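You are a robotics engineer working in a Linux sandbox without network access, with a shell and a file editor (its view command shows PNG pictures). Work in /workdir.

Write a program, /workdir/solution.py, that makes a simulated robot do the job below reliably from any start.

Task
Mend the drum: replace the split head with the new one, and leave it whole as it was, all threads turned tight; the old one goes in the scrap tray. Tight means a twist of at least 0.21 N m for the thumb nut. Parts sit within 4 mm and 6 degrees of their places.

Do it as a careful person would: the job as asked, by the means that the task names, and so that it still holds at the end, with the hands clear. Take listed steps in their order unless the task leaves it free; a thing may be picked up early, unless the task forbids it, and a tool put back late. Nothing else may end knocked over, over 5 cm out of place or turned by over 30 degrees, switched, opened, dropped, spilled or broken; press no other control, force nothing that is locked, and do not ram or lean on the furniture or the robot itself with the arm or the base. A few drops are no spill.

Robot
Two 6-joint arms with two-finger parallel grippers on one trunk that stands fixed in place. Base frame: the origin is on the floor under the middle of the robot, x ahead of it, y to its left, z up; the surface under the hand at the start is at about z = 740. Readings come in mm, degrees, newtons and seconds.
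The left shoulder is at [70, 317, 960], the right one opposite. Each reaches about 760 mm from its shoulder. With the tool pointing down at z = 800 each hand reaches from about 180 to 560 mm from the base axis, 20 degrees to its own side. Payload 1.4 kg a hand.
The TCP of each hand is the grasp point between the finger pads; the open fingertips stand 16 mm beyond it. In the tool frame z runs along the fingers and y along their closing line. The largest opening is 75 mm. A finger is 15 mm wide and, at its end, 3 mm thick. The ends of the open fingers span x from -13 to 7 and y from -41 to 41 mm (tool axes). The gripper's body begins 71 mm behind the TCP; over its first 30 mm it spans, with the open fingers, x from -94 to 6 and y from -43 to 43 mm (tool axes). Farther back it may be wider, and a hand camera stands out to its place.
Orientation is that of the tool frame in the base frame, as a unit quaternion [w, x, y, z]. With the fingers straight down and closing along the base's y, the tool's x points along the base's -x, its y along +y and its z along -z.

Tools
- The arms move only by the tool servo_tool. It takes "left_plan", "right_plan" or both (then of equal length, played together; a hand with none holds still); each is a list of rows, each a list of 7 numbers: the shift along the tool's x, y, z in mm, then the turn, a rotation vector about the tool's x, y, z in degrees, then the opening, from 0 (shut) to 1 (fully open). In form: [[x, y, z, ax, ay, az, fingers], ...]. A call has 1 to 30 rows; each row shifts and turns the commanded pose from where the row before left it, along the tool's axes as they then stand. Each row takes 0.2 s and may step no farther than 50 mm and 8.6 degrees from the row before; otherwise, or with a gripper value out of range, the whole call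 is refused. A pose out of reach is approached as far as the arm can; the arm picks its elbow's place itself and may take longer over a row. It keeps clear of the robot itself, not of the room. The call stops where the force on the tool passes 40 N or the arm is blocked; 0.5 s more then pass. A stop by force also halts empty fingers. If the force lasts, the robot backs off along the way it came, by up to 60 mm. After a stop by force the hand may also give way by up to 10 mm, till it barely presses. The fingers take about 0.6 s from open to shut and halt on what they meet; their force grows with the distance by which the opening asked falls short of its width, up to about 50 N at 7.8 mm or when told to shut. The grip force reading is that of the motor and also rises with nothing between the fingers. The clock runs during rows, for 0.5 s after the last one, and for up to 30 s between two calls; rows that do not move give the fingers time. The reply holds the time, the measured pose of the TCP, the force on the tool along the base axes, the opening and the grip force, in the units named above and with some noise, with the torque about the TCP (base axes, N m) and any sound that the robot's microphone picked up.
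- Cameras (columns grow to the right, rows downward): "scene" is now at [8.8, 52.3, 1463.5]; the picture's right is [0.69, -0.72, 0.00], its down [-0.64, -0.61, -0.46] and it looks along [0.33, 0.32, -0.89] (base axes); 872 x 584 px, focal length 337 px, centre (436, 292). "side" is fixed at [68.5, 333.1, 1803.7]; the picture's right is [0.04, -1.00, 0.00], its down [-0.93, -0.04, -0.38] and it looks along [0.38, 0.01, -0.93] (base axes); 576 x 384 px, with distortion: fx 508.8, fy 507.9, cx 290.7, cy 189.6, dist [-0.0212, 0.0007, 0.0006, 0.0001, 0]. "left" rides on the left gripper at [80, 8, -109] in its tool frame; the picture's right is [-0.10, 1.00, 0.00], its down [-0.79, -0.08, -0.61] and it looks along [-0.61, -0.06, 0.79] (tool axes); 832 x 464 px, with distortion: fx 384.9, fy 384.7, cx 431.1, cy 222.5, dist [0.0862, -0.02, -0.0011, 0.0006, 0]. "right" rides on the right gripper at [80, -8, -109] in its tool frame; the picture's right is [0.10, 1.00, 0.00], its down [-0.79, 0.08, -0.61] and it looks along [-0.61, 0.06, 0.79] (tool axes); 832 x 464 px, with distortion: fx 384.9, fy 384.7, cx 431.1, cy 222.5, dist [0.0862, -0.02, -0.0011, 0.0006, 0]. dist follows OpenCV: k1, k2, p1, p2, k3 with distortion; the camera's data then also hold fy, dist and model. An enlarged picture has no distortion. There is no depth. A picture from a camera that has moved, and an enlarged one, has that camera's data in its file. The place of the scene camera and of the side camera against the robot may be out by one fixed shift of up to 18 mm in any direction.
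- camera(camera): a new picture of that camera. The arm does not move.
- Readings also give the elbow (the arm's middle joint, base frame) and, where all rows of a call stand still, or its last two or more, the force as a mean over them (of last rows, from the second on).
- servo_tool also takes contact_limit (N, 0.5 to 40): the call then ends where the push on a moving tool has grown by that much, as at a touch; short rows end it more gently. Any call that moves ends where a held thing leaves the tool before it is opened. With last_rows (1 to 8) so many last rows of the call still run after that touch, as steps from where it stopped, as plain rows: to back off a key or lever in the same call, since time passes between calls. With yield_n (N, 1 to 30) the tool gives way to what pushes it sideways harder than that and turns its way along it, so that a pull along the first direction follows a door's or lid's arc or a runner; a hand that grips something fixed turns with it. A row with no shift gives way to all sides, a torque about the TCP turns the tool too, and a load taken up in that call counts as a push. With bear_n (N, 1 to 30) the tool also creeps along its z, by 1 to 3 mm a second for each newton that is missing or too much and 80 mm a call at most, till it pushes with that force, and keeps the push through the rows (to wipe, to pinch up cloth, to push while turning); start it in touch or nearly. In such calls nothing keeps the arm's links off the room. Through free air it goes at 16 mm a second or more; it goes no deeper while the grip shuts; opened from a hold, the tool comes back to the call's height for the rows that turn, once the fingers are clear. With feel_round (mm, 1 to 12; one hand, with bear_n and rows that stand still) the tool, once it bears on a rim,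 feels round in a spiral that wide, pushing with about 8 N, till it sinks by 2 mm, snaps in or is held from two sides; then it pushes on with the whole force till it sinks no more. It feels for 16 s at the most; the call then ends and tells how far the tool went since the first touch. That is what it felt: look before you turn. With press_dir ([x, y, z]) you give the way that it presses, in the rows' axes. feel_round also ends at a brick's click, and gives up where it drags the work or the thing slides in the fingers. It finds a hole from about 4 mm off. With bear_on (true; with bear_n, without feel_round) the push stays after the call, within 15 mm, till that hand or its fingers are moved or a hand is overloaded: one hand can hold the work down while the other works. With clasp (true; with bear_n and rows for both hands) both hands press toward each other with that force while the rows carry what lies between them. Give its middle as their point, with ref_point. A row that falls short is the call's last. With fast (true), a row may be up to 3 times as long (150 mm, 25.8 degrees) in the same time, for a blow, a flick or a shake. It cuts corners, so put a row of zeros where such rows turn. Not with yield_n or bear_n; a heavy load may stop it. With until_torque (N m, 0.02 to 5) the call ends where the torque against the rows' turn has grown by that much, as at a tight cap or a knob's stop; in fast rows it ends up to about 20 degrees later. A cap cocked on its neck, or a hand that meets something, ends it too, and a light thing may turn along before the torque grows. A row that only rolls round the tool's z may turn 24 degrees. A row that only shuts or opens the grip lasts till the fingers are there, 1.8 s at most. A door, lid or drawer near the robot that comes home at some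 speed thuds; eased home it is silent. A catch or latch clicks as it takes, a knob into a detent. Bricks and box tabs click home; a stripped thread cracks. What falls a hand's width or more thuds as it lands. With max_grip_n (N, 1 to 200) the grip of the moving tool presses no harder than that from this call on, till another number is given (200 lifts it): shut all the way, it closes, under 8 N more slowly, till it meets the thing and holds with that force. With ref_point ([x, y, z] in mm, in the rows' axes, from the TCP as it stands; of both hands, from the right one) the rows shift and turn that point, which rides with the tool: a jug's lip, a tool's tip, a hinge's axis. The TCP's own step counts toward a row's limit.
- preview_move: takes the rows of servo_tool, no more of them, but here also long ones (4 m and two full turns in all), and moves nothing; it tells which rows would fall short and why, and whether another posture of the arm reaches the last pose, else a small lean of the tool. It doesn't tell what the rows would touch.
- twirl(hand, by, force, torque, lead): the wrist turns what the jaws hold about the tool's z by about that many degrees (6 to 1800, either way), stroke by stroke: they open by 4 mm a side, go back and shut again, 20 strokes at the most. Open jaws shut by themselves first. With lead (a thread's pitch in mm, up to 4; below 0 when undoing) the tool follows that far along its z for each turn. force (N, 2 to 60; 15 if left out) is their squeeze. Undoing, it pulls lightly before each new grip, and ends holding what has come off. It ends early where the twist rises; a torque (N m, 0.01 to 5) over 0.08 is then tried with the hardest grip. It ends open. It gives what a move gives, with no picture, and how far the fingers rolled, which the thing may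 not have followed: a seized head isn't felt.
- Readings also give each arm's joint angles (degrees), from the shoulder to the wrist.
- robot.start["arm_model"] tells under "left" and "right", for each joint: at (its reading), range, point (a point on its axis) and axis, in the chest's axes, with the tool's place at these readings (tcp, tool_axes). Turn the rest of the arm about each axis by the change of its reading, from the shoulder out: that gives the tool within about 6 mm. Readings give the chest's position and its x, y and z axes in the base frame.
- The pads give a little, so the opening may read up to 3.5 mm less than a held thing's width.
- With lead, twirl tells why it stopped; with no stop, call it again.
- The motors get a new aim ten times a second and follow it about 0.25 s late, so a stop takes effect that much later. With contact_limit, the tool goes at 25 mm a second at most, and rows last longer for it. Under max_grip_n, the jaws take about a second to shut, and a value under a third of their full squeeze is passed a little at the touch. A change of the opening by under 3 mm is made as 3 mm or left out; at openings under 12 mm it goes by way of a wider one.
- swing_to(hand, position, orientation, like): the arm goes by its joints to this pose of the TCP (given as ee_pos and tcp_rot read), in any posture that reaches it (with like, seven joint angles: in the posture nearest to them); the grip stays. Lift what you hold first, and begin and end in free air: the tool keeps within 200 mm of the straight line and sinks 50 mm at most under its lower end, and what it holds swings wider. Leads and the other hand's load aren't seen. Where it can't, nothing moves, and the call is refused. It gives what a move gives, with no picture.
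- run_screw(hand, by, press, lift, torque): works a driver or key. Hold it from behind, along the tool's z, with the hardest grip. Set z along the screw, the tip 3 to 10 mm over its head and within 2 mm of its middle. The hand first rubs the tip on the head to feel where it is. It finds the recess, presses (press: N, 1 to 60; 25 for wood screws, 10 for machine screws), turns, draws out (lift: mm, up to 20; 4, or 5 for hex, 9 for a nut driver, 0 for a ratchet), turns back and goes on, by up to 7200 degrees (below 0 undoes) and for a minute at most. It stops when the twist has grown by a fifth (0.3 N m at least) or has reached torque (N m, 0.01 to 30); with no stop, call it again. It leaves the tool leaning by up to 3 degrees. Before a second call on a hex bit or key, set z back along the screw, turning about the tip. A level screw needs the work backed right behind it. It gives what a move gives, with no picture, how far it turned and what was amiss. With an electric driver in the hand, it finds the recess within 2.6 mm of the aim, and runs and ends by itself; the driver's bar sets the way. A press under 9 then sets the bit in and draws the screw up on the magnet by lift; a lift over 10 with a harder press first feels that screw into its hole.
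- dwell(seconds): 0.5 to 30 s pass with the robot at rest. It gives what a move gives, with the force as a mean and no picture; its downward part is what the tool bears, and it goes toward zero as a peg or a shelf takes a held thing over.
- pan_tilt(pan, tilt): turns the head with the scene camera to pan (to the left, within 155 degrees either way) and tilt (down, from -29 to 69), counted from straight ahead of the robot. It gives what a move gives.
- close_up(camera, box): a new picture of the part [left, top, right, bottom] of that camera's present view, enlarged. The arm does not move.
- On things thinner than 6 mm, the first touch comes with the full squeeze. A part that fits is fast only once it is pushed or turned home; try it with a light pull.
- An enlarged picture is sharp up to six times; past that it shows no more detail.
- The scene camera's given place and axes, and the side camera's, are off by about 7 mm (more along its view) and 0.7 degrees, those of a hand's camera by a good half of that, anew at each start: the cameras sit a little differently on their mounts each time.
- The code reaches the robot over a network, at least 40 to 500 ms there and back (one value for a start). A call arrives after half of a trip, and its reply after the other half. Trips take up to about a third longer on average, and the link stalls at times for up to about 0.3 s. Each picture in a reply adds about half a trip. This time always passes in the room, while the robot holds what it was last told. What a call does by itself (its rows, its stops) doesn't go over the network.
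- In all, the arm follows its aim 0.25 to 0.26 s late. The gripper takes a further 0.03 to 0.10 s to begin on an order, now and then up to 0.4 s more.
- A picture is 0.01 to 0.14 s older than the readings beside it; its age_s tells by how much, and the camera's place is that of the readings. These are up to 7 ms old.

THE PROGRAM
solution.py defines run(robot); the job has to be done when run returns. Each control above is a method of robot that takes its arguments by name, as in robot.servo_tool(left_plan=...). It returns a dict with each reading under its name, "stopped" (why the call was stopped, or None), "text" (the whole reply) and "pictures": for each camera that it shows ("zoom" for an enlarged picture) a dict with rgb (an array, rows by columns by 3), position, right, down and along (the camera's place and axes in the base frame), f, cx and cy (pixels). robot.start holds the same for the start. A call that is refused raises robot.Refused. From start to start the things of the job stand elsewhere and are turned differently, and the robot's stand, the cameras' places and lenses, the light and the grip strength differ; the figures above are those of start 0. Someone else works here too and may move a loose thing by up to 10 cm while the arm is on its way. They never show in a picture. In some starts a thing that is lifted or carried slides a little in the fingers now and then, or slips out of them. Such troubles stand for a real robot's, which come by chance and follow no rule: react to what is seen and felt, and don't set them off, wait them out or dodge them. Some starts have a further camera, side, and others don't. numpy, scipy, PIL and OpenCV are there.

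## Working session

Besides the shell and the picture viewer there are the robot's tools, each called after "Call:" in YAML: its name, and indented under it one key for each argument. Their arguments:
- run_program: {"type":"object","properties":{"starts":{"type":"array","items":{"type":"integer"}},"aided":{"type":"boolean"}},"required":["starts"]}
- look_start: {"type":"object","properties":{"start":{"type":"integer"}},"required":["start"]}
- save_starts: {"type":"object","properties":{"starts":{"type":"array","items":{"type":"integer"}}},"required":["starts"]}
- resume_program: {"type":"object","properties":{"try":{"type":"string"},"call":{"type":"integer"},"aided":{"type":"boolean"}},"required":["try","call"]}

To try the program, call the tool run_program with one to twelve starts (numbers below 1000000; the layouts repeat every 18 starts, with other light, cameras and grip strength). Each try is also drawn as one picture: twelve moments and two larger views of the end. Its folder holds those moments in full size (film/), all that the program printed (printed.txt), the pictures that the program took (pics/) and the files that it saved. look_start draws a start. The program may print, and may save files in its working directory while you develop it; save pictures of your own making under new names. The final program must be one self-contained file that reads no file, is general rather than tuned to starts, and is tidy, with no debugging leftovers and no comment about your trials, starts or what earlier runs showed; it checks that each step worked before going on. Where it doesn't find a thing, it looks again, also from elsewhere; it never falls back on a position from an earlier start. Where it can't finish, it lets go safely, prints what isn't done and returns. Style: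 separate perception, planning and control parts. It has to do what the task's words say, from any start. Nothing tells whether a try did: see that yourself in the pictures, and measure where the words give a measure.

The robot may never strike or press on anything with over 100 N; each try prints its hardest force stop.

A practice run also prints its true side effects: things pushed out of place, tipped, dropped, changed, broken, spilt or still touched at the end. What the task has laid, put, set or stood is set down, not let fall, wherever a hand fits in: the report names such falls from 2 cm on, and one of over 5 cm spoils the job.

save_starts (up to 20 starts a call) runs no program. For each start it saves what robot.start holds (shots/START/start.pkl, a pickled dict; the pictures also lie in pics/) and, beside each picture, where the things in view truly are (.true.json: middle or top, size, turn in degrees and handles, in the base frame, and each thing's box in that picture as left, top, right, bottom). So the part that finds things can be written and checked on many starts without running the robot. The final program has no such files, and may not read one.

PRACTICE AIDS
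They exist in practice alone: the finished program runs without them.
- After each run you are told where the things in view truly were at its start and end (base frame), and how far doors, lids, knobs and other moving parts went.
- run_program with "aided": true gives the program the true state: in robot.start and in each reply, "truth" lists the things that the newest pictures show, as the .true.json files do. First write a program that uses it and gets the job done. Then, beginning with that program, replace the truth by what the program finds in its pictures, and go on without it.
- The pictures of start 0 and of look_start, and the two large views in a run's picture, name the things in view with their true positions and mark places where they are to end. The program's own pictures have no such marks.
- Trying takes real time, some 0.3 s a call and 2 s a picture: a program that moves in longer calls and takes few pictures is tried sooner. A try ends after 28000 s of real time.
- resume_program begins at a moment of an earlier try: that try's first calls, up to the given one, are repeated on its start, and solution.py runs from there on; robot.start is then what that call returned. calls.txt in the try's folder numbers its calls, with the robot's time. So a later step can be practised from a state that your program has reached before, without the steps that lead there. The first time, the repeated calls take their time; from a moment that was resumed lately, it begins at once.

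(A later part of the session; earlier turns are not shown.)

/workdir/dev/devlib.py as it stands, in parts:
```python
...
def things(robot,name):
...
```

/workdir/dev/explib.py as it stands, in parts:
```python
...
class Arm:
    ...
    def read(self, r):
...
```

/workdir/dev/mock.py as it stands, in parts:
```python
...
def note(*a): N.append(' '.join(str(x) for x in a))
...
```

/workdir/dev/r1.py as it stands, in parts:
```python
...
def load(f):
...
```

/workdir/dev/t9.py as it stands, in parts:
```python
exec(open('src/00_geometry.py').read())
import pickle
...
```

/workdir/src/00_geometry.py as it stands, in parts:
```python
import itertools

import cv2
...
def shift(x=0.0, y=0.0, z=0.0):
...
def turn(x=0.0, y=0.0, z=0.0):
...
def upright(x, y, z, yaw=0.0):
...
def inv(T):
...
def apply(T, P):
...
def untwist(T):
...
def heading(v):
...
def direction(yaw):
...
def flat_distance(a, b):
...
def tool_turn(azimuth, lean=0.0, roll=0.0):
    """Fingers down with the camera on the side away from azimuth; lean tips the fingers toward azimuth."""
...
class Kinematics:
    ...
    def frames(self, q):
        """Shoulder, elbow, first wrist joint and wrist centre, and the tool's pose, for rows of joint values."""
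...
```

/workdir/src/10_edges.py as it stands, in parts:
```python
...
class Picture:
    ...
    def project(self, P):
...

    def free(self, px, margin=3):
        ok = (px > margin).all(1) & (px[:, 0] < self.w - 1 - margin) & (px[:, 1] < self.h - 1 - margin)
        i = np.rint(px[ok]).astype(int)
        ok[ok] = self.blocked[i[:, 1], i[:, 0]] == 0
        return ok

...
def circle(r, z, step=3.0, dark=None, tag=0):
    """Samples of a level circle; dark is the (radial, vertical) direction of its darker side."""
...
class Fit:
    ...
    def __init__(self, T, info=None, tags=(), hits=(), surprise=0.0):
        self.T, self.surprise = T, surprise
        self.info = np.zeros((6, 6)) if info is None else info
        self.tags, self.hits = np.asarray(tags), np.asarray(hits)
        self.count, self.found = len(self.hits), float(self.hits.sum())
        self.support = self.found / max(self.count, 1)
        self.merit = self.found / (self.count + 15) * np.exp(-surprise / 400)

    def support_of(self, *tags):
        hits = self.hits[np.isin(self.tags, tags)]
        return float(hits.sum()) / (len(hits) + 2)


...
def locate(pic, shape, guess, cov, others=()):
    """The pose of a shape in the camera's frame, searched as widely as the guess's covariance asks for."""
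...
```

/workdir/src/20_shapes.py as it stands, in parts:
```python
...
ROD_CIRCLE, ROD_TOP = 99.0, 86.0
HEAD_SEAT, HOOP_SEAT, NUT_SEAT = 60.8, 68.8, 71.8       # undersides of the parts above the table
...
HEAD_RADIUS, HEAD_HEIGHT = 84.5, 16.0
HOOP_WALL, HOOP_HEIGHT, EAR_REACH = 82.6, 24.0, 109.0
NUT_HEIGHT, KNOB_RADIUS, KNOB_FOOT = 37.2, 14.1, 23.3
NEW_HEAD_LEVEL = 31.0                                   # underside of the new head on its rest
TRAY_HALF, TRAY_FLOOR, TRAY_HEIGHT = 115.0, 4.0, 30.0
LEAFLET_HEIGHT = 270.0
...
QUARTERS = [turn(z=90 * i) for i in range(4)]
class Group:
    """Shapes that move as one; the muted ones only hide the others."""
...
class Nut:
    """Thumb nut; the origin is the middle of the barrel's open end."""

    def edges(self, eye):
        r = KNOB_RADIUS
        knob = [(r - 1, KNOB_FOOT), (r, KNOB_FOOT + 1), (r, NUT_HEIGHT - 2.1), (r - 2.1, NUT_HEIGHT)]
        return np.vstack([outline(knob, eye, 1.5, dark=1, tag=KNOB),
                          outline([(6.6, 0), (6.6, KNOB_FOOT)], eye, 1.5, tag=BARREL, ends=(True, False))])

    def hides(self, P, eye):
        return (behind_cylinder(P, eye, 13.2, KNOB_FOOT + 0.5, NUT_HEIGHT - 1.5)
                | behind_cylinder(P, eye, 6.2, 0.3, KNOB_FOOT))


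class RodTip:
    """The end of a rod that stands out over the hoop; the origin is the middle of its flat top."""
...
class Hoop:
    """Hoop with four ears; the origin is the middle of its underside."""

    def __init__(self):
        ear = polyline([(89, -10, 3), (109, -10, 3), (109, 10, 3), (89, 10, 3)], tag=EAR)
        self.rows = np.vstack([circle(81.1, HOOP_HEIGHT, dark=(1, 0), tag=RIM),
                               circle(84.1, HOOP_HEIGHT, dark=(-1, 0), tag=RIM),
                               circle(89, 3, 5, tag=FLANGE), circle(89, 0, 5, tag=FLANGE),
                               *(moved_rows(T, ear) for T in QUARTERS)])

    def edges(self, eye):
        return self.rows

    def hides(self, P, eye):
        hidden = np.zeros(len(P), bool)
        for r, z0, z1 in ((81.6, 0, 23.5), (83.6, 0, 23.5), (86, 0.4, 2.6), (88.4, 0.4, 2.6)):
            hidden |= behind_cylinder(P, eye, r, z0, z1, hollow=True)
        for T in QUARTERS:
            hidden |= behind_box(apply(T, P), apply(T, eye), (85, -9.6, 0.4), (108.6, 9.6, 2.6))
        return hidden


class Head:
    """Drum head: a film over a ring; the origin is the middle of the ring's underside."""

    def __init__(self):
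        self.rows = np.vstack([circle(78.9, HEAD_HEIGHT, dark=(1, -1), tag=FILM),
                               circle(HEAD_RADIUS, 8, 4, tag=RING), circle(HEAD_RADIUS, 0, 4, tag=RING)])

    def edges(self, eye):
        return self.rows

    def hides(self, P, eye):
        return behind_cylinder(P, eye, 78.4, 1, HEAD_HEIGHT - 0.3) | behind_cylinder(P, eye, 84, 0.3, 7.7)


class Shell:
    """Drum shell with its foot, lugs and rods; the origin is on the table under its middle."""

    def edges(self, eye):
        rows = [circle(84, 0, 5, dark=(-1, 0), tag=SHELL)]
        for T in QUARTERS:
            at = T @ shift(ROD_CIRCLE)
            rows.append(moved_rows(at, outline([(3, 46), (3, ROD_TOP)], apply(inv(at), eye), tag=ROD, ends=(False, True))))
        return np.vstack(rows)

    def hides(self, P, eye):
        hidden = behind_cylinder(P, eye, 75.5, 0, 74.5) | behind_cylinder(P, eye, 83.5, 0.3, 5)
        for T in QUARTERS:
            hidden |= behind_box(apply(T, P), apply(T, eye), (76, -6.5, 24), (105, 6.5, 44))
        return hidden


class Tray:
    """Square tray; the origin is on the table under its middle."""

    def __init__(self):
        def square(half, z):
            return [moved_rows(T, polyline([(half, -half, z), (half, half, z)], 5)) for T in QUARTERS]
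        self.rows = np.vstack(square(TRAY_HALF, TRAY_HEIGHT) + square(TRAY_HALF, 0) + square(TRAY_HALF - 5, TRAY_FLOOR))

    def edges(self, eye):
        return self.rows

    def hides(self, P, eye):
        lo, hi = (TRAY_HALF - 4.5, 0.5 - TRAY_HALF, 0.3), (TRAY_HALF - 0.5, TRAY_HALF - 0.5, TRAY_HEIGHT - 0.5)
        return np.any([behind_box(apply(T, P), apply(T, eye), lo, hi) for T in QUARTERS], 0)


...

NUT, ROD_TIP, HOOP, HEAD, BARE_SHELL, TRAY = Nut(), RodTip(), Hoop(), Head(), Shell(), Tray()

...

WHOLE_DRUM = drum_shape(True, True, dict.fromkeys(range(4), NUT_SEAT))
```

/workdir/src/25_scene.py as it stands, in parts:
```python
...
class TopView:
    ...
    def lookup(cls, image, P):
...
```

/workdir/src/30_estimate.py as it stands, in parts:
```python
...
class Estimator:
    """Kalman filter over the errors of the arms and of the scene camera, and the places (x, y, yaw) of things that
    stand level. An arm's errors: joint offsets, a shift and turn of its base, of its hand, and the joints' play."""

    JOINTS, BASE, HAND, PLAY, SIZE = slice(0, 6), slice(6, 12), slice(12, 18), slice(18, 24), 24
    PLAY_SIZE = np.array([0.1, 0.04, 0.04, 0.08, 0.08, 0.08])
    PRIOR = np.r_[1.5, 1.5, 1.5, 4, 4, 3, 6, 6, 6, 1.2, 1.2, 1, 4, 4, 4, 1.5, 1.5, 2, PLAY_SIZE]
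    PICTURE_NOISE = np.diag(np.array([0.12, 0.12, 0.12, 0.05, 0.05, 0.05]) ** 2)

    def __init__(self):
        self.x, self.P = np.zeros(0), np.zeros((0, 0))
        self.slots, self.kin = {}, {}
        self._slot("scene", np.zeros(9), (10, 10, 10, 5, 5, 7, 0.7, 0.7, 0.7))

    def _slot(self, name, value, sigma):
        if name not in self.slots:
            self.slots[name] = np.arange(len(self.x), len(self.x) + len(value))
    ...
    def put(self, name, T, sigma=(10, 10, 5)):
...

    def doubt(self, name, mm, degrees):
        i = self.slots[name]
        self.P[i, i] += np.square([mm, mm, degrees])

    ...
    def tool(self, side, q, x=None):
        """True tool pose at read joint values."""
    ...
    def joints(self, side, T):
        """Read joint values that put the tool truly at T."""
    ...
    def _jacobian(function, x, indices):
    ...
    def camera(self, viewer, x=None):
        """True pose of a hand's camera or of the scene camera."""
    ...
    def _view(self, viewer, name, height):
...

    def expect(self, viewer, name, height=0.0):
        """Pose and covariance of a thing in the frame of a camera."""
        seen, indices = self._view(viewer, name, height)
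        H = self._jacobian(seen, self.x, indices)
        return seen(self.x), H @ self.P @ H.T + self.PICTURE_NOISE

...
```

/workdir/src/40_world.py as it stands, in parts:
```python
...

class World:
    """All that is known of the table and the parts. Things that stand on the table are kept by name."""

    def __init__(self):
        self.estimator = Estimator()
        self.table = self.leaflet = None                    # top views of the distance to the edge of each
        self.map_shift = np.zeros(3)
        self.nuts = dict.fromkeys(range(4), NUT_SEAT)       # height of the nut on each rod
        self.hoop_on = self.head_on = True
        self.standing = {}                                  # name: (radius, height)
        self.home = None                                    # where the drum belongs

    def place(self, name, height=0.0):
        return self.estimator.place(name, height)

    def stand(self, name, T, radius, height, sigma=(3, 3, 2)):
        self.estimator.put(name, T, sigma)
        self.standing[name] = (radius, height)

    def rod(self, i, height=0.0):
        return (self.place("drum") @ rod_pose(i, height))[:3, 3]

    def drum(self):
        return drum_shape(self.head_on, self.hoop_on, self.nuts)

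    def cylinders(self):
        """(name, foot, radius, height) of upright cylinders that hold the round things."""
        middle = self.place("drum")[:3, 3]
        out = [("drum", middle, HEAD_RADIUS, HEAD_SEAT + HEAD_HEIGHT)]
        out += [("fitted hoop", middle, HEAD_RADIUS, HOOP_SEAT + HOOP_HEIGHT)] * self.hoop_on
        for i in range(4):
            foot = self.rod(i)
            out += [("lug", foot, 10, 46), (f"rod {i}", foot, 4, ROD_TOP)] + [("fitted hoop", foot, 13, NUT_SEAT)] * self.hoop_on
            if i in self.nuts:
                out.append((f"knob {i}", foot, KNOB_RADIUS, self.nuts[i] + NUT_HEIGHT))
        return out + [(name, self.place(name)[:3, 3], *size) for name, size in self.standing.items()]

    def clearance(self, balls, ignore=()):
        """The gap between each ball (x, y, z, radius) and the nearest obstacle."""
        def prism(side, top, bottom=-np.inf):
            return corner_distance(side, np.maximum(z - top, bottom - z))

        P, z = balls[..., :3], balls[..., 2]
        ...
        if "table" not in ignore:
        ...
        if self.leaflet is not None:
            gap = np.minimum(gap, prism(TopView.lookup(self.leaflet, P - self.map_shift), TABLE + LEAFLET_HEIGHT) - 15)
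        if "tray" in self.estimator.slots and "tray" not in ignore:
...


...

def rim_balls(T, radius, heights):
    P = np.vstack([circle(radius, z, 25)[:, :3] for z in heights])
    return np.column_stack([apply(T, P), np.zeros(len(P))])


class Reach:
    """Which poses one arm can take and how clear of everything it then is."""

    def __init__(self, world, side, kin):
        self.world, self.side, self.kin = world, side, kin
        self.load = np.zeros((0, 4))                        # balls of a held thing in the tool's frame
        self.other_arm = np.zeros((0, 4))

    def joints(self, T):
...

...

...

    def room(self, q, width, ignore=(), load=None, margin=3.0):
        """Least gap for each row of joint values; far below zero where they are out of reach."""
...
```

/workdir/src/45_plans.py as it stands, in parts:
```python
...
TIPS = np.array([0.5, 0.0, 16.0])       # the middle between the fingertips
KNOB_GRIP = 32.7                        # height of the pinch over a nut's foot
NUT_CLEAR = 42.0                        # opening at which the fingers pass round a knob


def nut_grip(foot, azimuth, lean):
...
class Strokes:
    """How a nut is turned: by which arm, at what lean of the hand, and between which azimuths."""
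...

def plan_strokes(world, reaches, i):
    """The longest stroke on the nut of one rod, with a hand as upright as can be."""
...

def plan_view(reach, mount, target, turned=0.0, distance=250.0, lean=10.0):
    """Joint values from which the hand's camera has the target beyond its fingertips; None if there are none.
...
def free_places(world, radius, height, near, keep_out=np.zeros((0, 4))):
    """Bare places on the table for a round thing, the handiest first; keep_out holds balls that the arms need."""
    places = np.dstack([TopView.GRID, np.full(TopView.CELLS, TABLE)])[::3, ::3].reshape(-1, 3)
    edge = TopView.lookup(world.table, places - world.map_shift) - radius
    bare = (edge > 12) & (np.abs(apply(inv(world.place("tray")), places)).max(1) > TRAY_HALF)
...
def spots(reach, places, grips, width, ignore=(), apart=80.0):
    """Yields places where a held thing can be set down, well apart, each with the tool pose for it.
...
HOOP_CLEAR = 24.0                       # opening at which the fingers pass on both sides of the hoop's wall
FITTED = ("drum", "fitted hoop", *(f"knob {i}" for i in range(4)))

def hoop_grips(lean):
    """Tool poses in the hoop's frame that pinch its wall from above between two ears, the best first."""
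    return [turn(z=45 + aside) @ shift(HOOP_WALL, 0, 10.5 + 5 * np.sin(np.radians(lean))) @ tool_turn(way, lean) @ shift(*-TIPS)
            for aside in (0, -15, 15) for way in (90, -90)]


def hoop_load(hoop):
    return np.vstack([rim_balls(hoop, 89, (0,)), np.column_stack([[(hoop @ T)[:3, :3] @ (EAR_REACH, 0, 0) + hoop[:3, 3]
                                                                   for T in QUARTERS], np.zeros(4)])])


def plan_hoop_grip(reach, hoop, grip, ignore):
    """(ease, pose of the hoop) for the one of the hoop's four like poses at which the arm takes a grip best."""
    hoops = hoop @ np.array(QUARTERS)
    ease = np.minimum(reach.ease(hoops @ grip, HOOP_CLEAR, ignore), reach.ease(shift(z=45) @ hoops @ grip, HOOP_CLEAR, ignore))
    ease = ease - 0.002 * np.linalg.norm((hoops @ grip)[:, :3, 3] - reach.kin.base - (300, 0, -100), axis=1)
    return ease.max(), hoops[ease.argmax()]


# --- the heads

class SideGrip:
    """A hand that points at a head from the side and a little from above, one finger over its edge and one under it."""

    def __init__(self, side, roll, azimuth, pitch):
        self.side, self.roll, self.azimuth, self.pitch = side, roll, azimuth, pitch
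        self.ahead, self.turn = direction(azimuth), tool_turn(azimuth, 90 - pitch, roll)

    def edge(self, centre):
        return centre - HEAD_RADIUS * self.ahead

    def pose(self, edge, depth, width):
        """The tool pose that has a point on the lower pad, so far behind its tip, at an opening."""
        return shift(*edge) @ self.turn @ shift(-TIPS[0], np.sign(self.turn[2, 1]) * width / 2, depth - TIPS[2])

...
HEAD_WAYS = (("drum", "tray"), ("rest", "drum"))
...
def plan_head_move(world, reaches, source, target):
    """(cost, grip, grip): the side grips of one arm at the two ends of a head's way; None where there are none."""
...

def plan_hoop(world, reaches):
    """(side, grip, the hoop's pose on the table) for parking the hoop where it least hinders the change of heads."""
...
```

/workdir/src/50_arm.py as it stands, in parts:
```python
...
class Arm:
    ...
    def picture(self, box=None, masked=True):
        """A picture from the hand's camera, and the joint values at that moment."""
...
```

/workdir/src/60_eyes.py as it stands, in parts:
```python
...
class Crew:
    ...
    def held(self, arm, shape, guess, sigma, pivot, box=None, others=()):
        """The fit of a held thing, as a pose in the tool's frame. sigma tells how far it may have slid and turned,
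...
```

View /workdir/view/m.png

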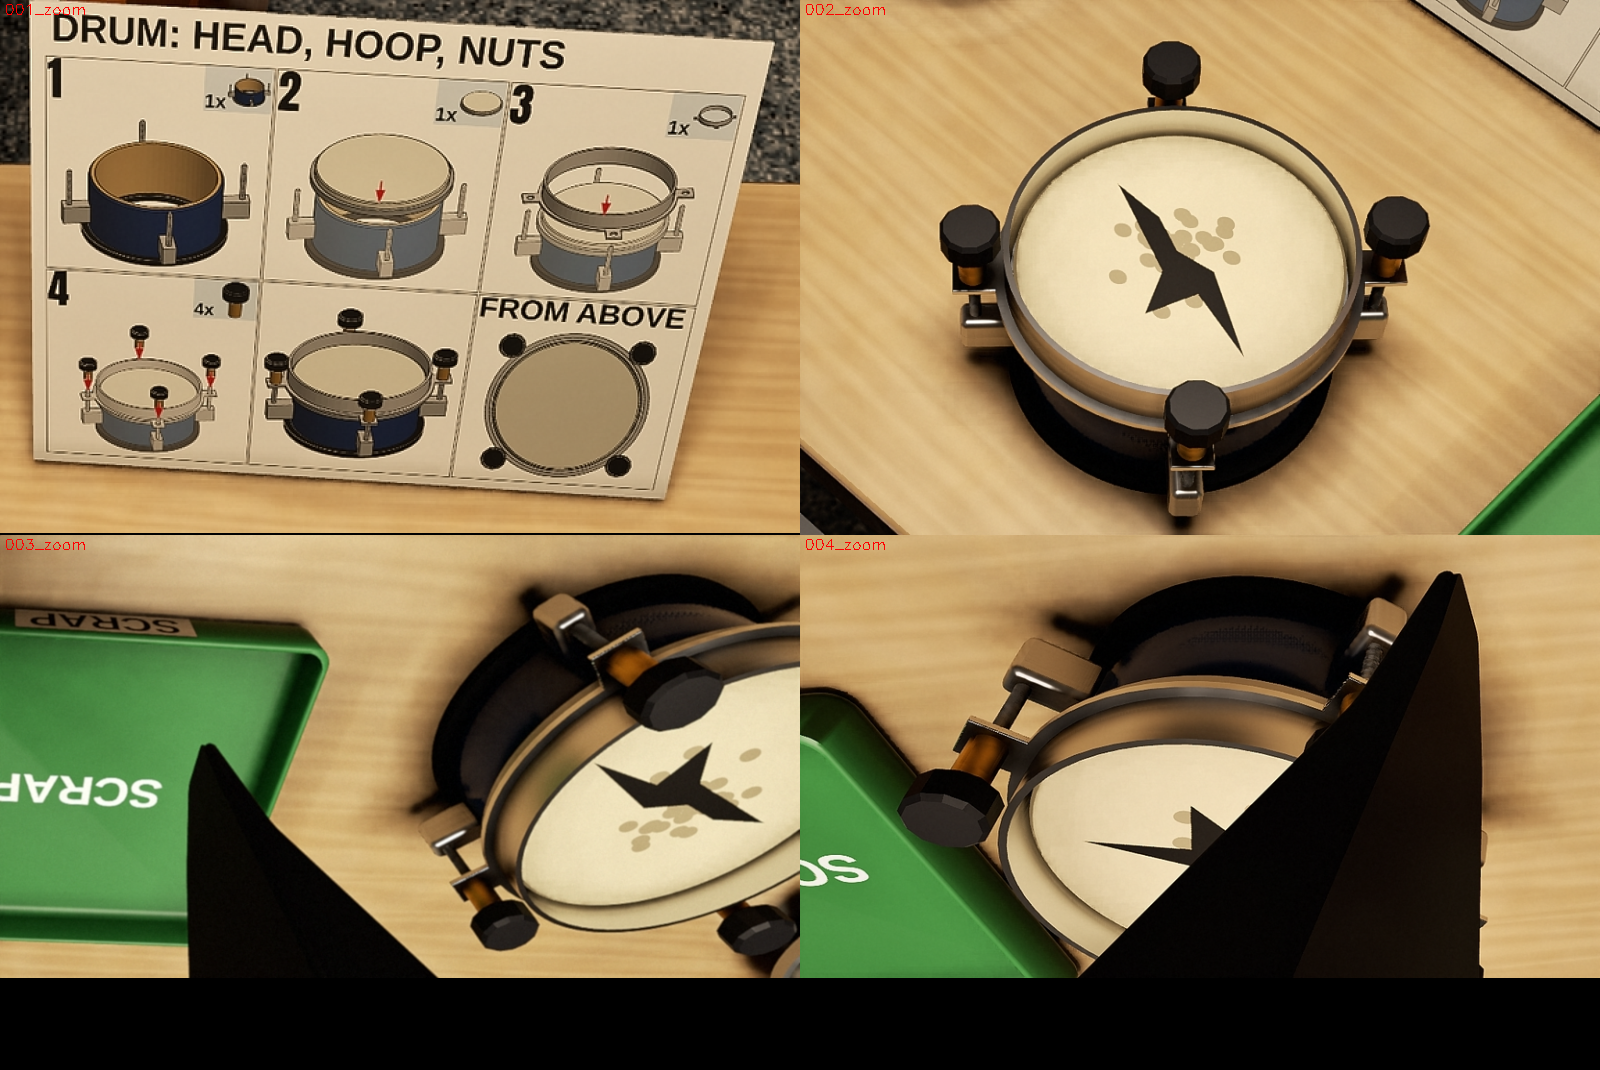

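```bash
cd /workdir && python3 - <<'E'
import re
def sub(path, old, new, count=1):
    s=open(path).read()
    assert s.count(old)>=1, (path, old[:60])
    open(path,'w').write(s.replace(old,new,count))

# ---- geometry: module docstring
sub('src/00_geometry.py','import itertools\n','''"""Replaces the split head of a small drum.

The scene camera finds the parts; the hands' cameras measure them again before every grip and, in doing so,
calibrate the arms. The thumb nuts and the hoop come off and are set down on the table, the split head goes in
the scrap tray, and the drum is put together with the new head and tightened crosswise.
"""

import itertools
''')

# ---- edges
sub('src/10_edges.py','''    def free(self, px, margin=3):''','''    def block_balls(self, centres, radii):
        for centre, radius in zip(centres, radii):
            if centre[2] > 2 * radius:
                u, v = np.rint(self.project(centre))
                cv2.circle(self.blocked, (int(u), int(v)), int(self.f[0] * radius / centre[2]), 1, -1)

    def box_round(self, centre, radius):
        """The part of the picture to enlarge for a ball in the camera's frame."""
        half = np.clip(self.f[0] * radius / max(centre[2], 1), self.h / 11, self.h / 2 - 1)
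        u, v = np.clip(self.project(centre), half, [self.w - half, self.h - half])
        return [int(u - half), int(v - half), int(u + half), int(v + half)]

    def free(self, px, margin=3):''')
sub('src/10_edges.py','''        self.tags, self.hits = np.asarray(tags), np.asarray(hits)
        self.count, self.found = len(self.hits), float(self.hits.sum())
        self.support = self.found / max(self.count, 1)
        self.merit = self.found / (self.count + 15) * np.exp(-surprise / 400)

    def support_of(self, *tags):
        hits = self.hits[np.isin(self.tags, tags)]
        return float(hits.sum()) / (len(hits) + 2)
''','''        self.tags, self.hits = np.asarray(tags), np.asarray(hits)
        self.count, self.found = len(self.hits), float(self.hits.sum())
        self.support = self.found / max(self.count, 1)
        self.merit = self.found / (self.count + 15) * np.exp(-surprise / 400)

    def holds(self, least):
        """Whether enough of the shape's edges were found, and near enough to where they were expected."""
        return self.support > least and self.found > 12 and self.surprise < 40
''')
s=open('src/10_edges.py').read()
s+='''

def locate_held(pic, shape, guess, sigma, others=()):
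    """Like locate, for a thing that has mostly stayed as it was but may have slid or turned by much more."""
    best = None
    for scale in (0.35, 1.0, 3.0):
        fit = locate(pic, shape, guess, np.diag(np.square(scale * np.array(sigma))), others)
        if best is None or fit.merit > 1.15 * best.merit:
            best = fit
        if scale >= 1 and best.support > 0.4:
            break
    return best
'''
open('src/10_edges.py','w').write(s)

# ---- shapes
p='src/20_shapes.py'
sub(p,'NUT_HEIGHT, KNOB_RADIUS, KNOB_FOOT = 37.2, 14.1, 23.3\n','NUT_HEIGHT, KNOB_RADIUS, KNOB_FOOT = 37.2, 14.1, 23.3\nTHREAD = 6.5                                            # mm, and so turns, from a nut\'s seat to where it comes free\n')
sub(p,'''    """Thumb nut; the origin is the middle of the barrel's open end."""
''','''    """Thumb nut; the origin is the middle of the barrel's open end."""

    radius, height, rim = KNOB_RADIUS, NUT_HEIGHT, circle(8, 0)[:, :3]
''')
sub(p,'''    """Hoop with four ears; the origin is the middle of its underside."""
''','''    """Hoop with four ears; the origin is the middle of its underside."""

    radius, height = EAR_REACH - 8, HOOP_HEIGHT
    rim = np.vstack([circle(89, 0, 25)[:, :3], [EAR_REACH * direction(90 * i) for i in range(4)]])
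''')
sub(p,'''    """Drum head: a film over a ring; the origin is the middle of the ring's underside."""
''','''    """Drum head: a film over a ring; the origin is the middle of the ring's underside."""

    radius, height, rim = HEAD_RADIUS, HEAD_HEIGHT, circle(HEAD_RADIUS, 0, 25)[:, :3]
''')
sub(p,'''    """Drum shell with its foot, lugs and rods; the origin is on the table under its middle."""
''','''    """Drum shell with its foot, lugs and rods; the origin is on the table under its middle."""

    radius, height = ROD_CIRCLE + KNOB_RADIUS, NUT_SEAT + NUT_HEIGHT
''')
sub(p,'''    """Square tray; the origin is on the table under its middle."""
''','''    """Square tray; the origin is on the table under its middle."""

    radius, height = 1.42 * TRAY_HALF, TRAY_HEIGHT
''')
s=open(p).read()
i=s.index('NUT, ROD_TIP, HOOP')
s=s[:i]+'''class Block:
    """An upright cylinder that is only kept clear of."""

    def __init__(self, radius, height):
        self.radius, self.height = radius, height


def rod_pose(i, height=0.0):
    return QUARTERS[i] @ shift(ROD_CIRCLE, 0, height)


NUT, ROD_TIP, HOOP, HEAD, BARE_SHELL, TRAY = Nut(), RodTip(), Hoop(), Head(), Shell(), Tray()
NUTS = ("first nut", "second nut", "third nut", "fourth nut")
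SHAPES = {"drum": BARE_SHELL, "tray": TRAY, "old head": HEAD, "new head": HEAD, "hoop": HOOP, **dict.fromkeys(NUTS, NUT),
          "rest": Block(71, NEW_HEAD_LEVEL + HEAD_HEIGHT), "hoop's place": Block(HOOP.radius, HOOP.height)}
SEATS = {"old head": shift(z=HEAD_SEAT), "new head": shift(z=HEAD_SEAT), "hoop": shift(z=HOOP_SEAT),
         **{name: rod_pose(i, NUT_SEAT) for i, name in enumerate(NUTS)}}
AS_FOUND = {name: T for name, T in SEATS.items() if name != "new head"}


def drum_shape(fitted, muted=()):
    """The shell with the parts that are on it, given as their poses by name."""
    parts = [(BARE_SHELL, np.eye(4))] + [(SHAPES[name], T) for name, T in fitted.items()]
    return Group([part for part in parts if part[0] not in muted], [part for part in parts if part[0] in muted])
'''
open(p,'w').write(s)
sub('src/25_scene.py','WHOLE_DRUM','drum_shape(AS_FOUND)')

# ---- estimator
p='src/30_estimate.py'
sub(p,"    PICTURE_NOISE = np.diag(np.array([0.12, 0.12, 0.12, 0.05, 0.05, 0.05]) ** 2)\n","")
sub(p,'''    def doubt(self, name, mm, degrees):''','''    def mark(self, name, thing):
        """Remember where a thing is now, so that later corrections of the whole scene move the mark too."""
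        self._slot(name, self.x[self.slots[thing]], np.zeros(3))
        i, j = self.slots[name], self.slots[thing]
        self.P[i] = self.P[j]
        self.P[:, i] = self.P[:, j]

    def doubt(self, name, mm, degrees):''')
s=open(p).read()
i=s.index('    def expect(')
s=s[:i]+'''    def expect(self, viewer, name, height, noise):
        """Pose and covariance of a thing in the frame of a camera; noise is that of the single picture."""
        seen, indices = self._view(viewer, name, height)
        H = self._jacobian(seen, self.x, indices)
        return seen(self.x), H @ self.P @ H.T + np.diag(np.square(noise))

    def observe(self, viewer, name, height, noise, fit):
        """Take in a fit that was made with expect's result as its prior."""
        seen, indices = self._view(viewer, name, height)
        x = self.x
        for _ in range(3):
            H = self._jacobian(seen, x, indices)
            precision = np.linalg.inv(H @ self.P @ H.T + np.diag(np.square(noise)))
            gain = self.P @ H.T @ precision
            x = self.x + gain @ (untwist(inv(seen(x)) @ fit.T) + H @ (x - self.x))
        self.x = x
        self.P = self.P - gain @ H @ self.P + gain @ np.linalg.inv(fit.info + precision) @ gain.T
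        self.P = (self.P + self.P.T) / 2
'''
open(p,'w').write(s)

# ---- world
p='src/40_world.py'
s=open(p).read()
a=s.index('class World:'); b=s.index('    def clearance(')
s=s[:a]+'''class World:
    """All that is known of the table and the parts. A part is fitted to the drum, stands somewhere, or is held."""

    def __init__(self):
        self.estimator = Estimator()
        self.table = self.leaflet = None                    # top views of the distance to the edge of each
        self.surveyed = None                                # where the drum stood in those top views
        self.fitted = dict(AS_FOUND)                        # name: pose in the drum's frame
        self.standing = {}                                  # name: height of its underside over the table
        self.touched = False                                # whether a hand was at the drum since it was last seen

    def place(self, name, height=0.0):
        return self.estimator.place(name, height)

    def stand(self, name, T, level=0.0, sigma=(3, 3, 2)):
        self.estimator.put(name, T, sigma)
        self.standing[name] = level

    def remove(self, name):
        self.fitted.pop(name, None)
        self.standing.pop(name, None)

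    def touch(self):
        self.estimator.doubt("drum", 2, 1)
        self.touched = True

    def rod(self, i, height=0.0, drum="drum"):
        return (self.place(drum) @ rod_pose(i, height))[:3, 3]

    def on_map(self, P):
        return P - self.place("survey")[:3, 3] + self.surveyed

    def ground(self, point):
        """The height at which a part that is let go over a point comes to lie."""
        if "rest" in self.standing and flat_distance(point, self.place("rest")[:3, 3]) < 25:
            return NEW_HEAD_LEVEL
        return TRAY_FLOOR if np.abs(apply(inv(self.place("tray")), point)[:2]).max() < TRAY_HALF else 0.0

    def cylinders(self):
        """(name, foot, radius, height) of upright cylinders that hold the round things."""
        middle, hoop_on = self.place("drum")[:3, 3], "hoop" in self.fitted
        out = [("drum", middle, HEAD_RADIUS, HEAD_SEAT + HEAD_HEIGHT)]
        out += [("fitted hoop", middle, HEAD_RADIUS, HOOP_SEAT + HOOP_HEIGHT)] * hoop_on
        for i, nut in enumerate(NUTS):
            foot = self.rod(i)
            out += [("lug", foot, 10, 46), (f"rod {i}", foot, 4, ROD_TOP)] + [("fitted hoop", foot, 13, NUT_SEAT)] * hoop_on
            if nut in self.fitted:
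                out.append((f"knob {i}", foot, KNOB_RADIUS, self.fitted[nut][2, 3] + NUT_HEIGHT))
        return out + [(name, self.place(name)[:3, 3], SHAPES[name].radius, level + SHAPES[name].height)
                      for name, level in self.standing.items()]

'''+s[b:]
s=s.replace('TopView.lookup(self.leaflet, P - self.map_shift)','TopView.lookup(self.leaflet, self.on_map(P))')
s=s.replace('''def rim_balls(T, radius, heights):
    P = np.vstack([circle(radius, z, 25)[:, :3] for z in heights])
    return np.column_stack([apply(T, P), np.zeros(len(P))])
''','''def rim_balls(shape, T):
    return np.column_stack([apply(T, shape.rim), np.zeros(len(shape.rim))])
''')
s=s.replace('''    """Which poses one arm can take and how clear of everything it then is."""
''','''    """Which poses one arm can take and how clear of everything it then is."""

    HAND = np.array([(-4, 0, 2, 16), (-12, 0, -20, 26), (-28, 0, -46, 40), (-44, 0, -88, 62), (-44, 0, -135, 48),
                     (30, 0, -130, 28), (80, 0, -112, 35)], float)
''')
s=s.replace('''    def room(self, q, width''','''    def bulk(self, q):
        """(centres, radii) of balls that fill the whole arm, for what it hides from the scene camera."""
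        T, points = self.tool(q), self.kin.frames(q)[0]
        hand = self.HAND[:, :3] @ np.swapaxes(T[..., :3, :3], -1, -2) + T[..., None, :3, 3]
        links = [np.linspace(a, b, n, axis=-2) for a, b, n in zip(points[:-1], points[1:], (6, 7, 3))]
        return np.concatenate([hand, *links], -2), np.r_[self.HAND[:, 3], np.full(16, 44)]

    def hidden_share(self, poses, points, eye):
        """For each tool pose, the share of some points that the arm hides from an eye."""
        centres, radii = self.bulk(self.joints(np.asarray(poses)))
        rays = (eye - points) / np.linalg.norm(eye - points, axis=-1, keepdims=True)
        beside = np.linalg.norm(np.cross(centres[..., None, :] - points, rays), axis=-1)
        return (beside < radii[:, None]).any(-2).mean(-1)

    def room(self, q, width''')
open(p,'w').write(s)

# ---- plans
p='src/45_plans.py'
s=open(p).read()
a=s.index('def plan_strokes('); b=s.index('def plan_view(')
s=s[:a]+'''def plan_pick(world, reach, name, lean):
    """The azimuth at which a hand takes a standing nut best; None if it cannot."""
    foot = world.place(name, world.standing[name])[:3, 3]
    azimuths = heading(foot - reach.kin.base) + np.array(ASIDE)
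    poses = np.array([nut_grip(foot, azimuth, lean) for azimuth in azimuths])
    ease = np.minimum(reach.ease(poses, 55, [name, "table"]), reach.ease(shift(z=30) @ poses, 55, [name]))
    return azimuths[np.argmax(ease > min(ease.max() - 1, 10))] if ease.max() > 2 else None


def plan_strokes(world, reaches, i, leans=(0, 8, 16, 24, 30, 36, -10)):
    """The longest stroke on the nut of one rod, with a hand as upright as can be; None if there is none.
    A nut that stands on the table has to be picked up at the same lean."""
    options = []
    for reach, lean in itertools.product(reaches, leans):
        if NUTS[i] in world.standing and plan_pick(world, reach, NUTS[i], lean) is None:
            continue
        azimuths = heading(world.rod(i) - reach.kin.base) + np.arange(-105, 106, 5.0)
        ok = np.ones(len(azimuths), bool)
        for height, slack in ((NUT_SEAT, 0), (NUT_SEAT, 12), (NUT_SEAT + 24, 0)):
            foot = world.rod(i, height) + slack * direction(azimuths.mean())
            q = reach.joints(np.array([nut_grip(foot, a, lean) for a in azimuths]))
            ok &= reach.room(q, NUT_CLEAR, [f"rod {i}", f"knob {i}"], margin=5) > 1.5
        ends = np.flatnonzero(np.diff(np.r_[0, ok, 0])).reshape(-1, 2)
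        options += [Strokes(reach.side, lean, azimuths[a], azimuths[b - 1]) for a, b in ends if b - a > 8]
    return max(options, key=lambda s: s.span - 1.5 * abs(s.lean), default=None)


def plan_nut_order(world, reaches, side, rods, crosswise=False):
    """An order of the rods that changes arms least often, beginning with the arm on the given side."""
    sides = {i: getattr(plan_strokes(world, reaches, i), "side", None) for i in rods}

    def cost(order):
        used = [side, *(sides[i] for i in order)]
        crossing = len(order) < 4 or abs(order[0] - order[1]) == 2
        return sum(a != b for a, b in zip(used[:-1], used[1:])) + 9 * (crosswise and not crossing)
    return min(itertools.permutations(rods), key=cost)


'''+s[b:]
s=s.replace('''NUT_CLEAR = 42.0                        # opening at which the fingers pass round a knob
''','''NUT_CLEAR = 42.0                        # opening at which the fingers pass round a knob
ASIDE = (0, -25, 25, -50, 50, -80, 80)  # turns of a hand away from its arm's own line, the handiest first
''')
s=s.replace('TopView.lookup(world.table, places - world.map_shift)','TopView.lookup(world.table, world.on_map(places))')
a=s.index('def hoop_grips('); b=s.index('# --- the heads')
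s=s[:a]+'''def hoop_grips(lean):
    """Tool poses in the hoop's frame that pinch its wall from above between two ears, the best first."""
    at = shift(HOOP_WALL, 0, 10.5 + 5 * np.sin(np.radians(lean)))
    return np.array([quarter @ turn(z=45 + aside) @ at @ tool_turn(way, lean) @ shift(*-TIPS)
                     for aside in (0, -15, 15) for way in (90, -90) for quarter in QUARTERS])


def hoop_ease(reach, poses, ignore):
    return np.minimum(reach.ease(poses, HOOP_CLEAR, ignore), reach.ease(shift(z=45) @ poses, HOOP_CLEAR, ignore))


def hoop_merit(world, reach, poses, eye):
    """How well tool poses suit the hoop on the drum: they are free, and the scene camera sees past the arm."""
    ease = hoop_ease(reach, poses, FITTED)
    hidden = reach.hidden_share(shift(z=25) @ poses, apply(world.place("drum", ROD_TOP), HOOP.rim), eye)
    return np.where(ease > 5, ease - 30 * hidden, -np.inf)


def plan_hoop_return(world, reaches, eye):
    """(side, grip, quarter turn on the drum) for taking the hoop from the table; None if no arm can."""
    options = []
    for reach, lean in itertools.product(reaches, (0, 15, 30)):
        grips = hoop_grips(lean)
        ease = hoop_ease(reach, world.place("hoop", world.standing["hoop"]) @ grips, ("table", "hoop"))
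        for k, quarter in enumerate(QUARTERS):
            merit = hoop_merit(world, reach, world.place("drum", HOOP_SEAT) @ quarter @ grips, eye)
            merit = np.where(ease > 3, merit + np.minimum(ease, 10) - np.arange(len(grips)) / 16, -np.inf)
            options.append((merit.max() - lean / 3 - 8 * (k > 0), reach.side, grips[merit.argmax()], quarter))
    best = max(options, key=lambda option: option[0])
    note('  hoop return', best[0], best[1], heading(best[3][:, 0]))  #DBG
    return best[1:] if best[0] > -np.inf else None


'''+s[b:]
a=s.index('def plan_hoop(world')
s=s[:a]+'''def hoop_spots(world, reach, grip):
    """Yields poses of the hoop on the table at which a hand with this grip can set it down."""
    places = free_places(world, EAR_REACH - 12, HOOP_HEIGHT, world.place("drum")[:3, 3])
    for _, T in spots(reach, places, lambda place: [upright(*place, yaw) @ grip for yaw in range(0, 360, 20)], HOOP_CLEAR):
        yield T @ inv(grip)


def plan_hoop(world, reaches, eye):
    """(side, grip, the hoop's pose on the table) for parking the hoop where it least hinders the change of heads."""
    options = []
    for reach in reaches:
        for lean in (0, 15, 30):
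            grips = hoop_grips(lean)
            merit = hoop_merit(world, reach, world.place("drum", HOOP_SEAT) @ grips, eye) - np.arange(len(grips)) / 16
            if merit.max() == -np.inf:
                continue
            for rank, spot in enumerate(itertools.islice(hoop_spots(world, reach, grips[merit.argmax()]), 3)):
                world.stand("hoop's place", spot)
                hindrance = sum(plan_head_move(world, reaches, *way)[0] for way in HEAD_WAYS)
                world.remove("hoop's place")
                options.append((hindrance + 2 * rank + lean / 3 - merit.max() / 2, reach.side, grips[merit.argmax()], spot))
            if any(option[1] == reach.side for option in options) and min(option[0] for option in options) < 16:
                break
    note('  hoop options', [(round(o[0]), o[1][0], o[3][:2, 3].round()) for o in options])  #DBG
    return min(options, key=lambda option: option[0])[1:] if options else None
'''
open(p,'w').write(s)
E
grep -h "true.*guess" runs/018_start*/notes.txt | cut -c1-170 | head -40; grep -h -A1 "hoop miss" runs/018_start0/notes.txt | cut -c1-150; python3 - <<'E'
import pickle
for s in (0,1,5,12):
    L=pickle.load(open(f'/workdir/runs/018_start{s}/log.pkl','rb'))
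    w=[]
    for n,kw,r in L:
        for side in('left','right'):
            if n=='servo_tool' and side+'_plan' in kw and kw[side+'_plan'][-1][6]==0: w.append((r[side+'_grip_width'],r[side+'_grip_force']))
    print(s,[w[i] for i in range(0,len(w),4)])
E
```

```text
   true ([386.0, 343.0, 848.0], -92.0, 10) est [400.63 341.92 863.99] guess [400.5  337.72 849.76] w 15.6
   true ([465.0, 63.0, 821.0], -107.0, 33) est [475.    53.88 815.02] guess [473.89  54.28 821.43] w 15.2
   true ([546.0, 662.0, 822.0], -62.0, 11) est [568.99 654.04 820.09] guess [569.58 651.43 822.33] w 15.2
   true ([382.0, 353.0, 873.0], -5.0, 14) est [406.22 348.22 869.57] guess [408.49 347.43 871.85] w 15.2
   true ([380.0, 348.0, 847.0], -5.0, 14) est [404.25 343.47 843.37] guess [406.72 342.99 845.73] w 15.2
   true ([404.0, 23.0, 858.0], -103.0, 7) est [400.14  24.51 853.28] guess [397.25  23.26 853.56] w 15.5
   true ([249.0, -291.0, 831.0], -136.0, 37) est [ 247.15 -289.53  832.41] guess [ 244.13 -289.91  832.37] w 15.5
   true ([608.0, 118.0, 827.0], -131.0, 10) est [608.11 120.58 827.36] guess [607.42 116.06 827.56] w 15.5
   true ([408.0, 22.0, 869.0], -152.0, 10) est [404.3   19.29 867.99] guess [403.35  17.54 868.53] w 15.5
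   true ([407.0, 21.0, 842.0], -152.0, 10) est [404.78  18.5  841.32] guess [403.7   16.99 841.91] w 15.5
   true ([410.0, 1.0, 858.0], -132.0, 14) est [421.24   5.39 855.86] guess [418.95   5.01 858.88] w 15.3
   true ([243.0, -260.0, 831.0], -175.0, 40) est [ 249.92 -261.09  834.54] guess [ 250.36 -262.36  835.2 ] w 15.3
   true ([704.0, 88.0, 818.0], -151.0, 11) est [712.19  87.51 821.25] guess [712.14  87.88 820.53] w 15.3
   true ([419.0, 0.0, 874.0], -166.0, 14) est [427.66  -3.42 872.95] guess [423.87  -4.53 874.38] w 15.3
   true ([419.0, 0.0, 847.0], -166.0, 14) est [424.33  -2.66 846.17] guess [423.41  -4.74 847.03] w 15.3
   true ([428.0, -5.0, 855.0], -130.0, 11) est [433.16  -3.68 855.2 ] guess [429.86  -6.88 857.18] w 15.4
   true ([325.0, -251.0, 848.0], -139.0, 51) est [ 326.3  -251.33  846.61] guess [ 325.68 -250.13  847.65] w 15.4
   true ([648.0, 162.0, 822.0], -117.0, 10) est [653.78 159.32 822.45] guess [651.54 159.54 823.17] w 15.7
   true ([428.0, -6.0, 865.0], -155.0, 11) est [426.68 -12.07 865.14] guess [428.37 -11.77 865.3 ] w 15.4
   true ([428.0, -8.0, 840.0], -155.0, 11) est [428.04 -16.34 838.02] guess [428.42 -13.44 839.31] w 15.4
   true ([385.0, -89.0, 866.0], -131.0, 13) est [381.69 -94.57 866.25] guess [380.36 -94.15 866.49] w 15.5
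   true ([238.0, -413.0, 836.0], -154.0, 38) est [ 229.79 -415.61  839.44] guess [ 230.23 -414.38  839.46] w 15.5
   true ([682.0, 49.0, 819.0], -104.0, 11) est [684.74  36.41 821.79] guess [685.17  36.54 821.63] w 15.2
   true ([388.0, -84.0, 866.0], -138.0, 11) est [381.41 -99.27 867.85] guess [382.08 -99.03 867.24] w 15.2
   true ([384.0, -90.0, 840.0], -139.0, 10) est [380.18 -99.19 838.03] guess [ 379.14 -103.09  840.07] w 15.2
   true ([426.0, 3.0, 861.0], -132.0, 14) est [410.24   8.66 861.  ] guess [410.18   7.85 857.72] w 6.9
   true ([316.0, -321.0, 829.0], -152.0, 39) est [ 304.78 -320.07  837.07] guess [ 305.19 -319.89  833.61] w 6.9
   true ([692.0, 165.0, 820.0], -108.0, 9) est [683.29 172.98 821.48] guess [682.81 169.14 821.52] w 15.5
   true ([430.0, 3.0, 879.0], -114.0, 18) est [420.71  -1.39 877.67] guess [421.13  -2.59 877.79] w 15.5
   true ([428.0, 1.0, 848.0], -114.0, 18) est [418.86  -2.81 845.9 ] guess [418.94  -4.29 846.04] w 15.5
   true ([347.0, -65.0, 861.0], -135.0, 9) est [358.89 -68.98 860.91] guess [357.2  -71.87 860.75] w 15.3
   true ([306.0, -337.0, 829.0], -145.0, 32) est [ 321.83 -343.3   827.42] guess [ 319.12 -346.23  828.88] w 15.3
   true ([681.0, 12.0, 818.0], -156.0, 11) est [694.42  10.91 822.81] guess [694.48   9.08 823.59] w 15.6
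   true ([353.0, -71.0, 871.0], 160.0, 15) est [359.85 -80.28 869.8 ] guess [360.79 -79.12 871.03] w 15.6
   true ([350.0, -74.0, 846.0], 159.0, 15) est [359.38 -81.27 845.02] guess [358.92 -80.41 846.02] w 15.6
   hoop miss [0.72 0.01 0.62]
 held # 345 sup 0.50 n 122 moved [-2.59  0.18 -0.04  0.87 -2.72  0.64] origin [-4.29 -0.07  1.22] tilt 2.3
--
   hoop miss [-0.49  2.01 -1.93]
 held # 434 sup 0.45 n 128 moved [-4.53  0.07 -1.65  0.11 -0.19  1.99] origin [-7.46  0.06 -1.48] tilt 2.7
0 [(3.5, 50.1), (3.5, 50.1), (15.2, 49.9), (15.2, 50.3), (2.0, 49.9), (2.0, 49.9)]
1 [(3.0, 56.2), (3.0, 56.1), (15.5, 55.5), (15.5, 56.1), (3.8, 56.1), (3.8, 55.6), (3.8, 55.8), (3.8, 56.1), (3.8, 56.4), (3.8, 56.2), (3.8, 56.0)]
5 [(3.3, 53.1), (3.0, 54.3), (15.3, 53.8), (15.6, 53.9), (3.6, 53.9), (3.6, 53.8), (3.6, 53.7), (3.6, 54.4), (3.6, 54.0)]
12 [(3.6, 57.0), (3.4, 56.9), (15.3, 57.2), (15.3, 57.0), (3.1, 56.7), (3.1, 56.6), (3.1, 57.0), (3.1, 57.1), (3.1, 57.3), (2.9, 56.5), (3.2, 57.2)]
```

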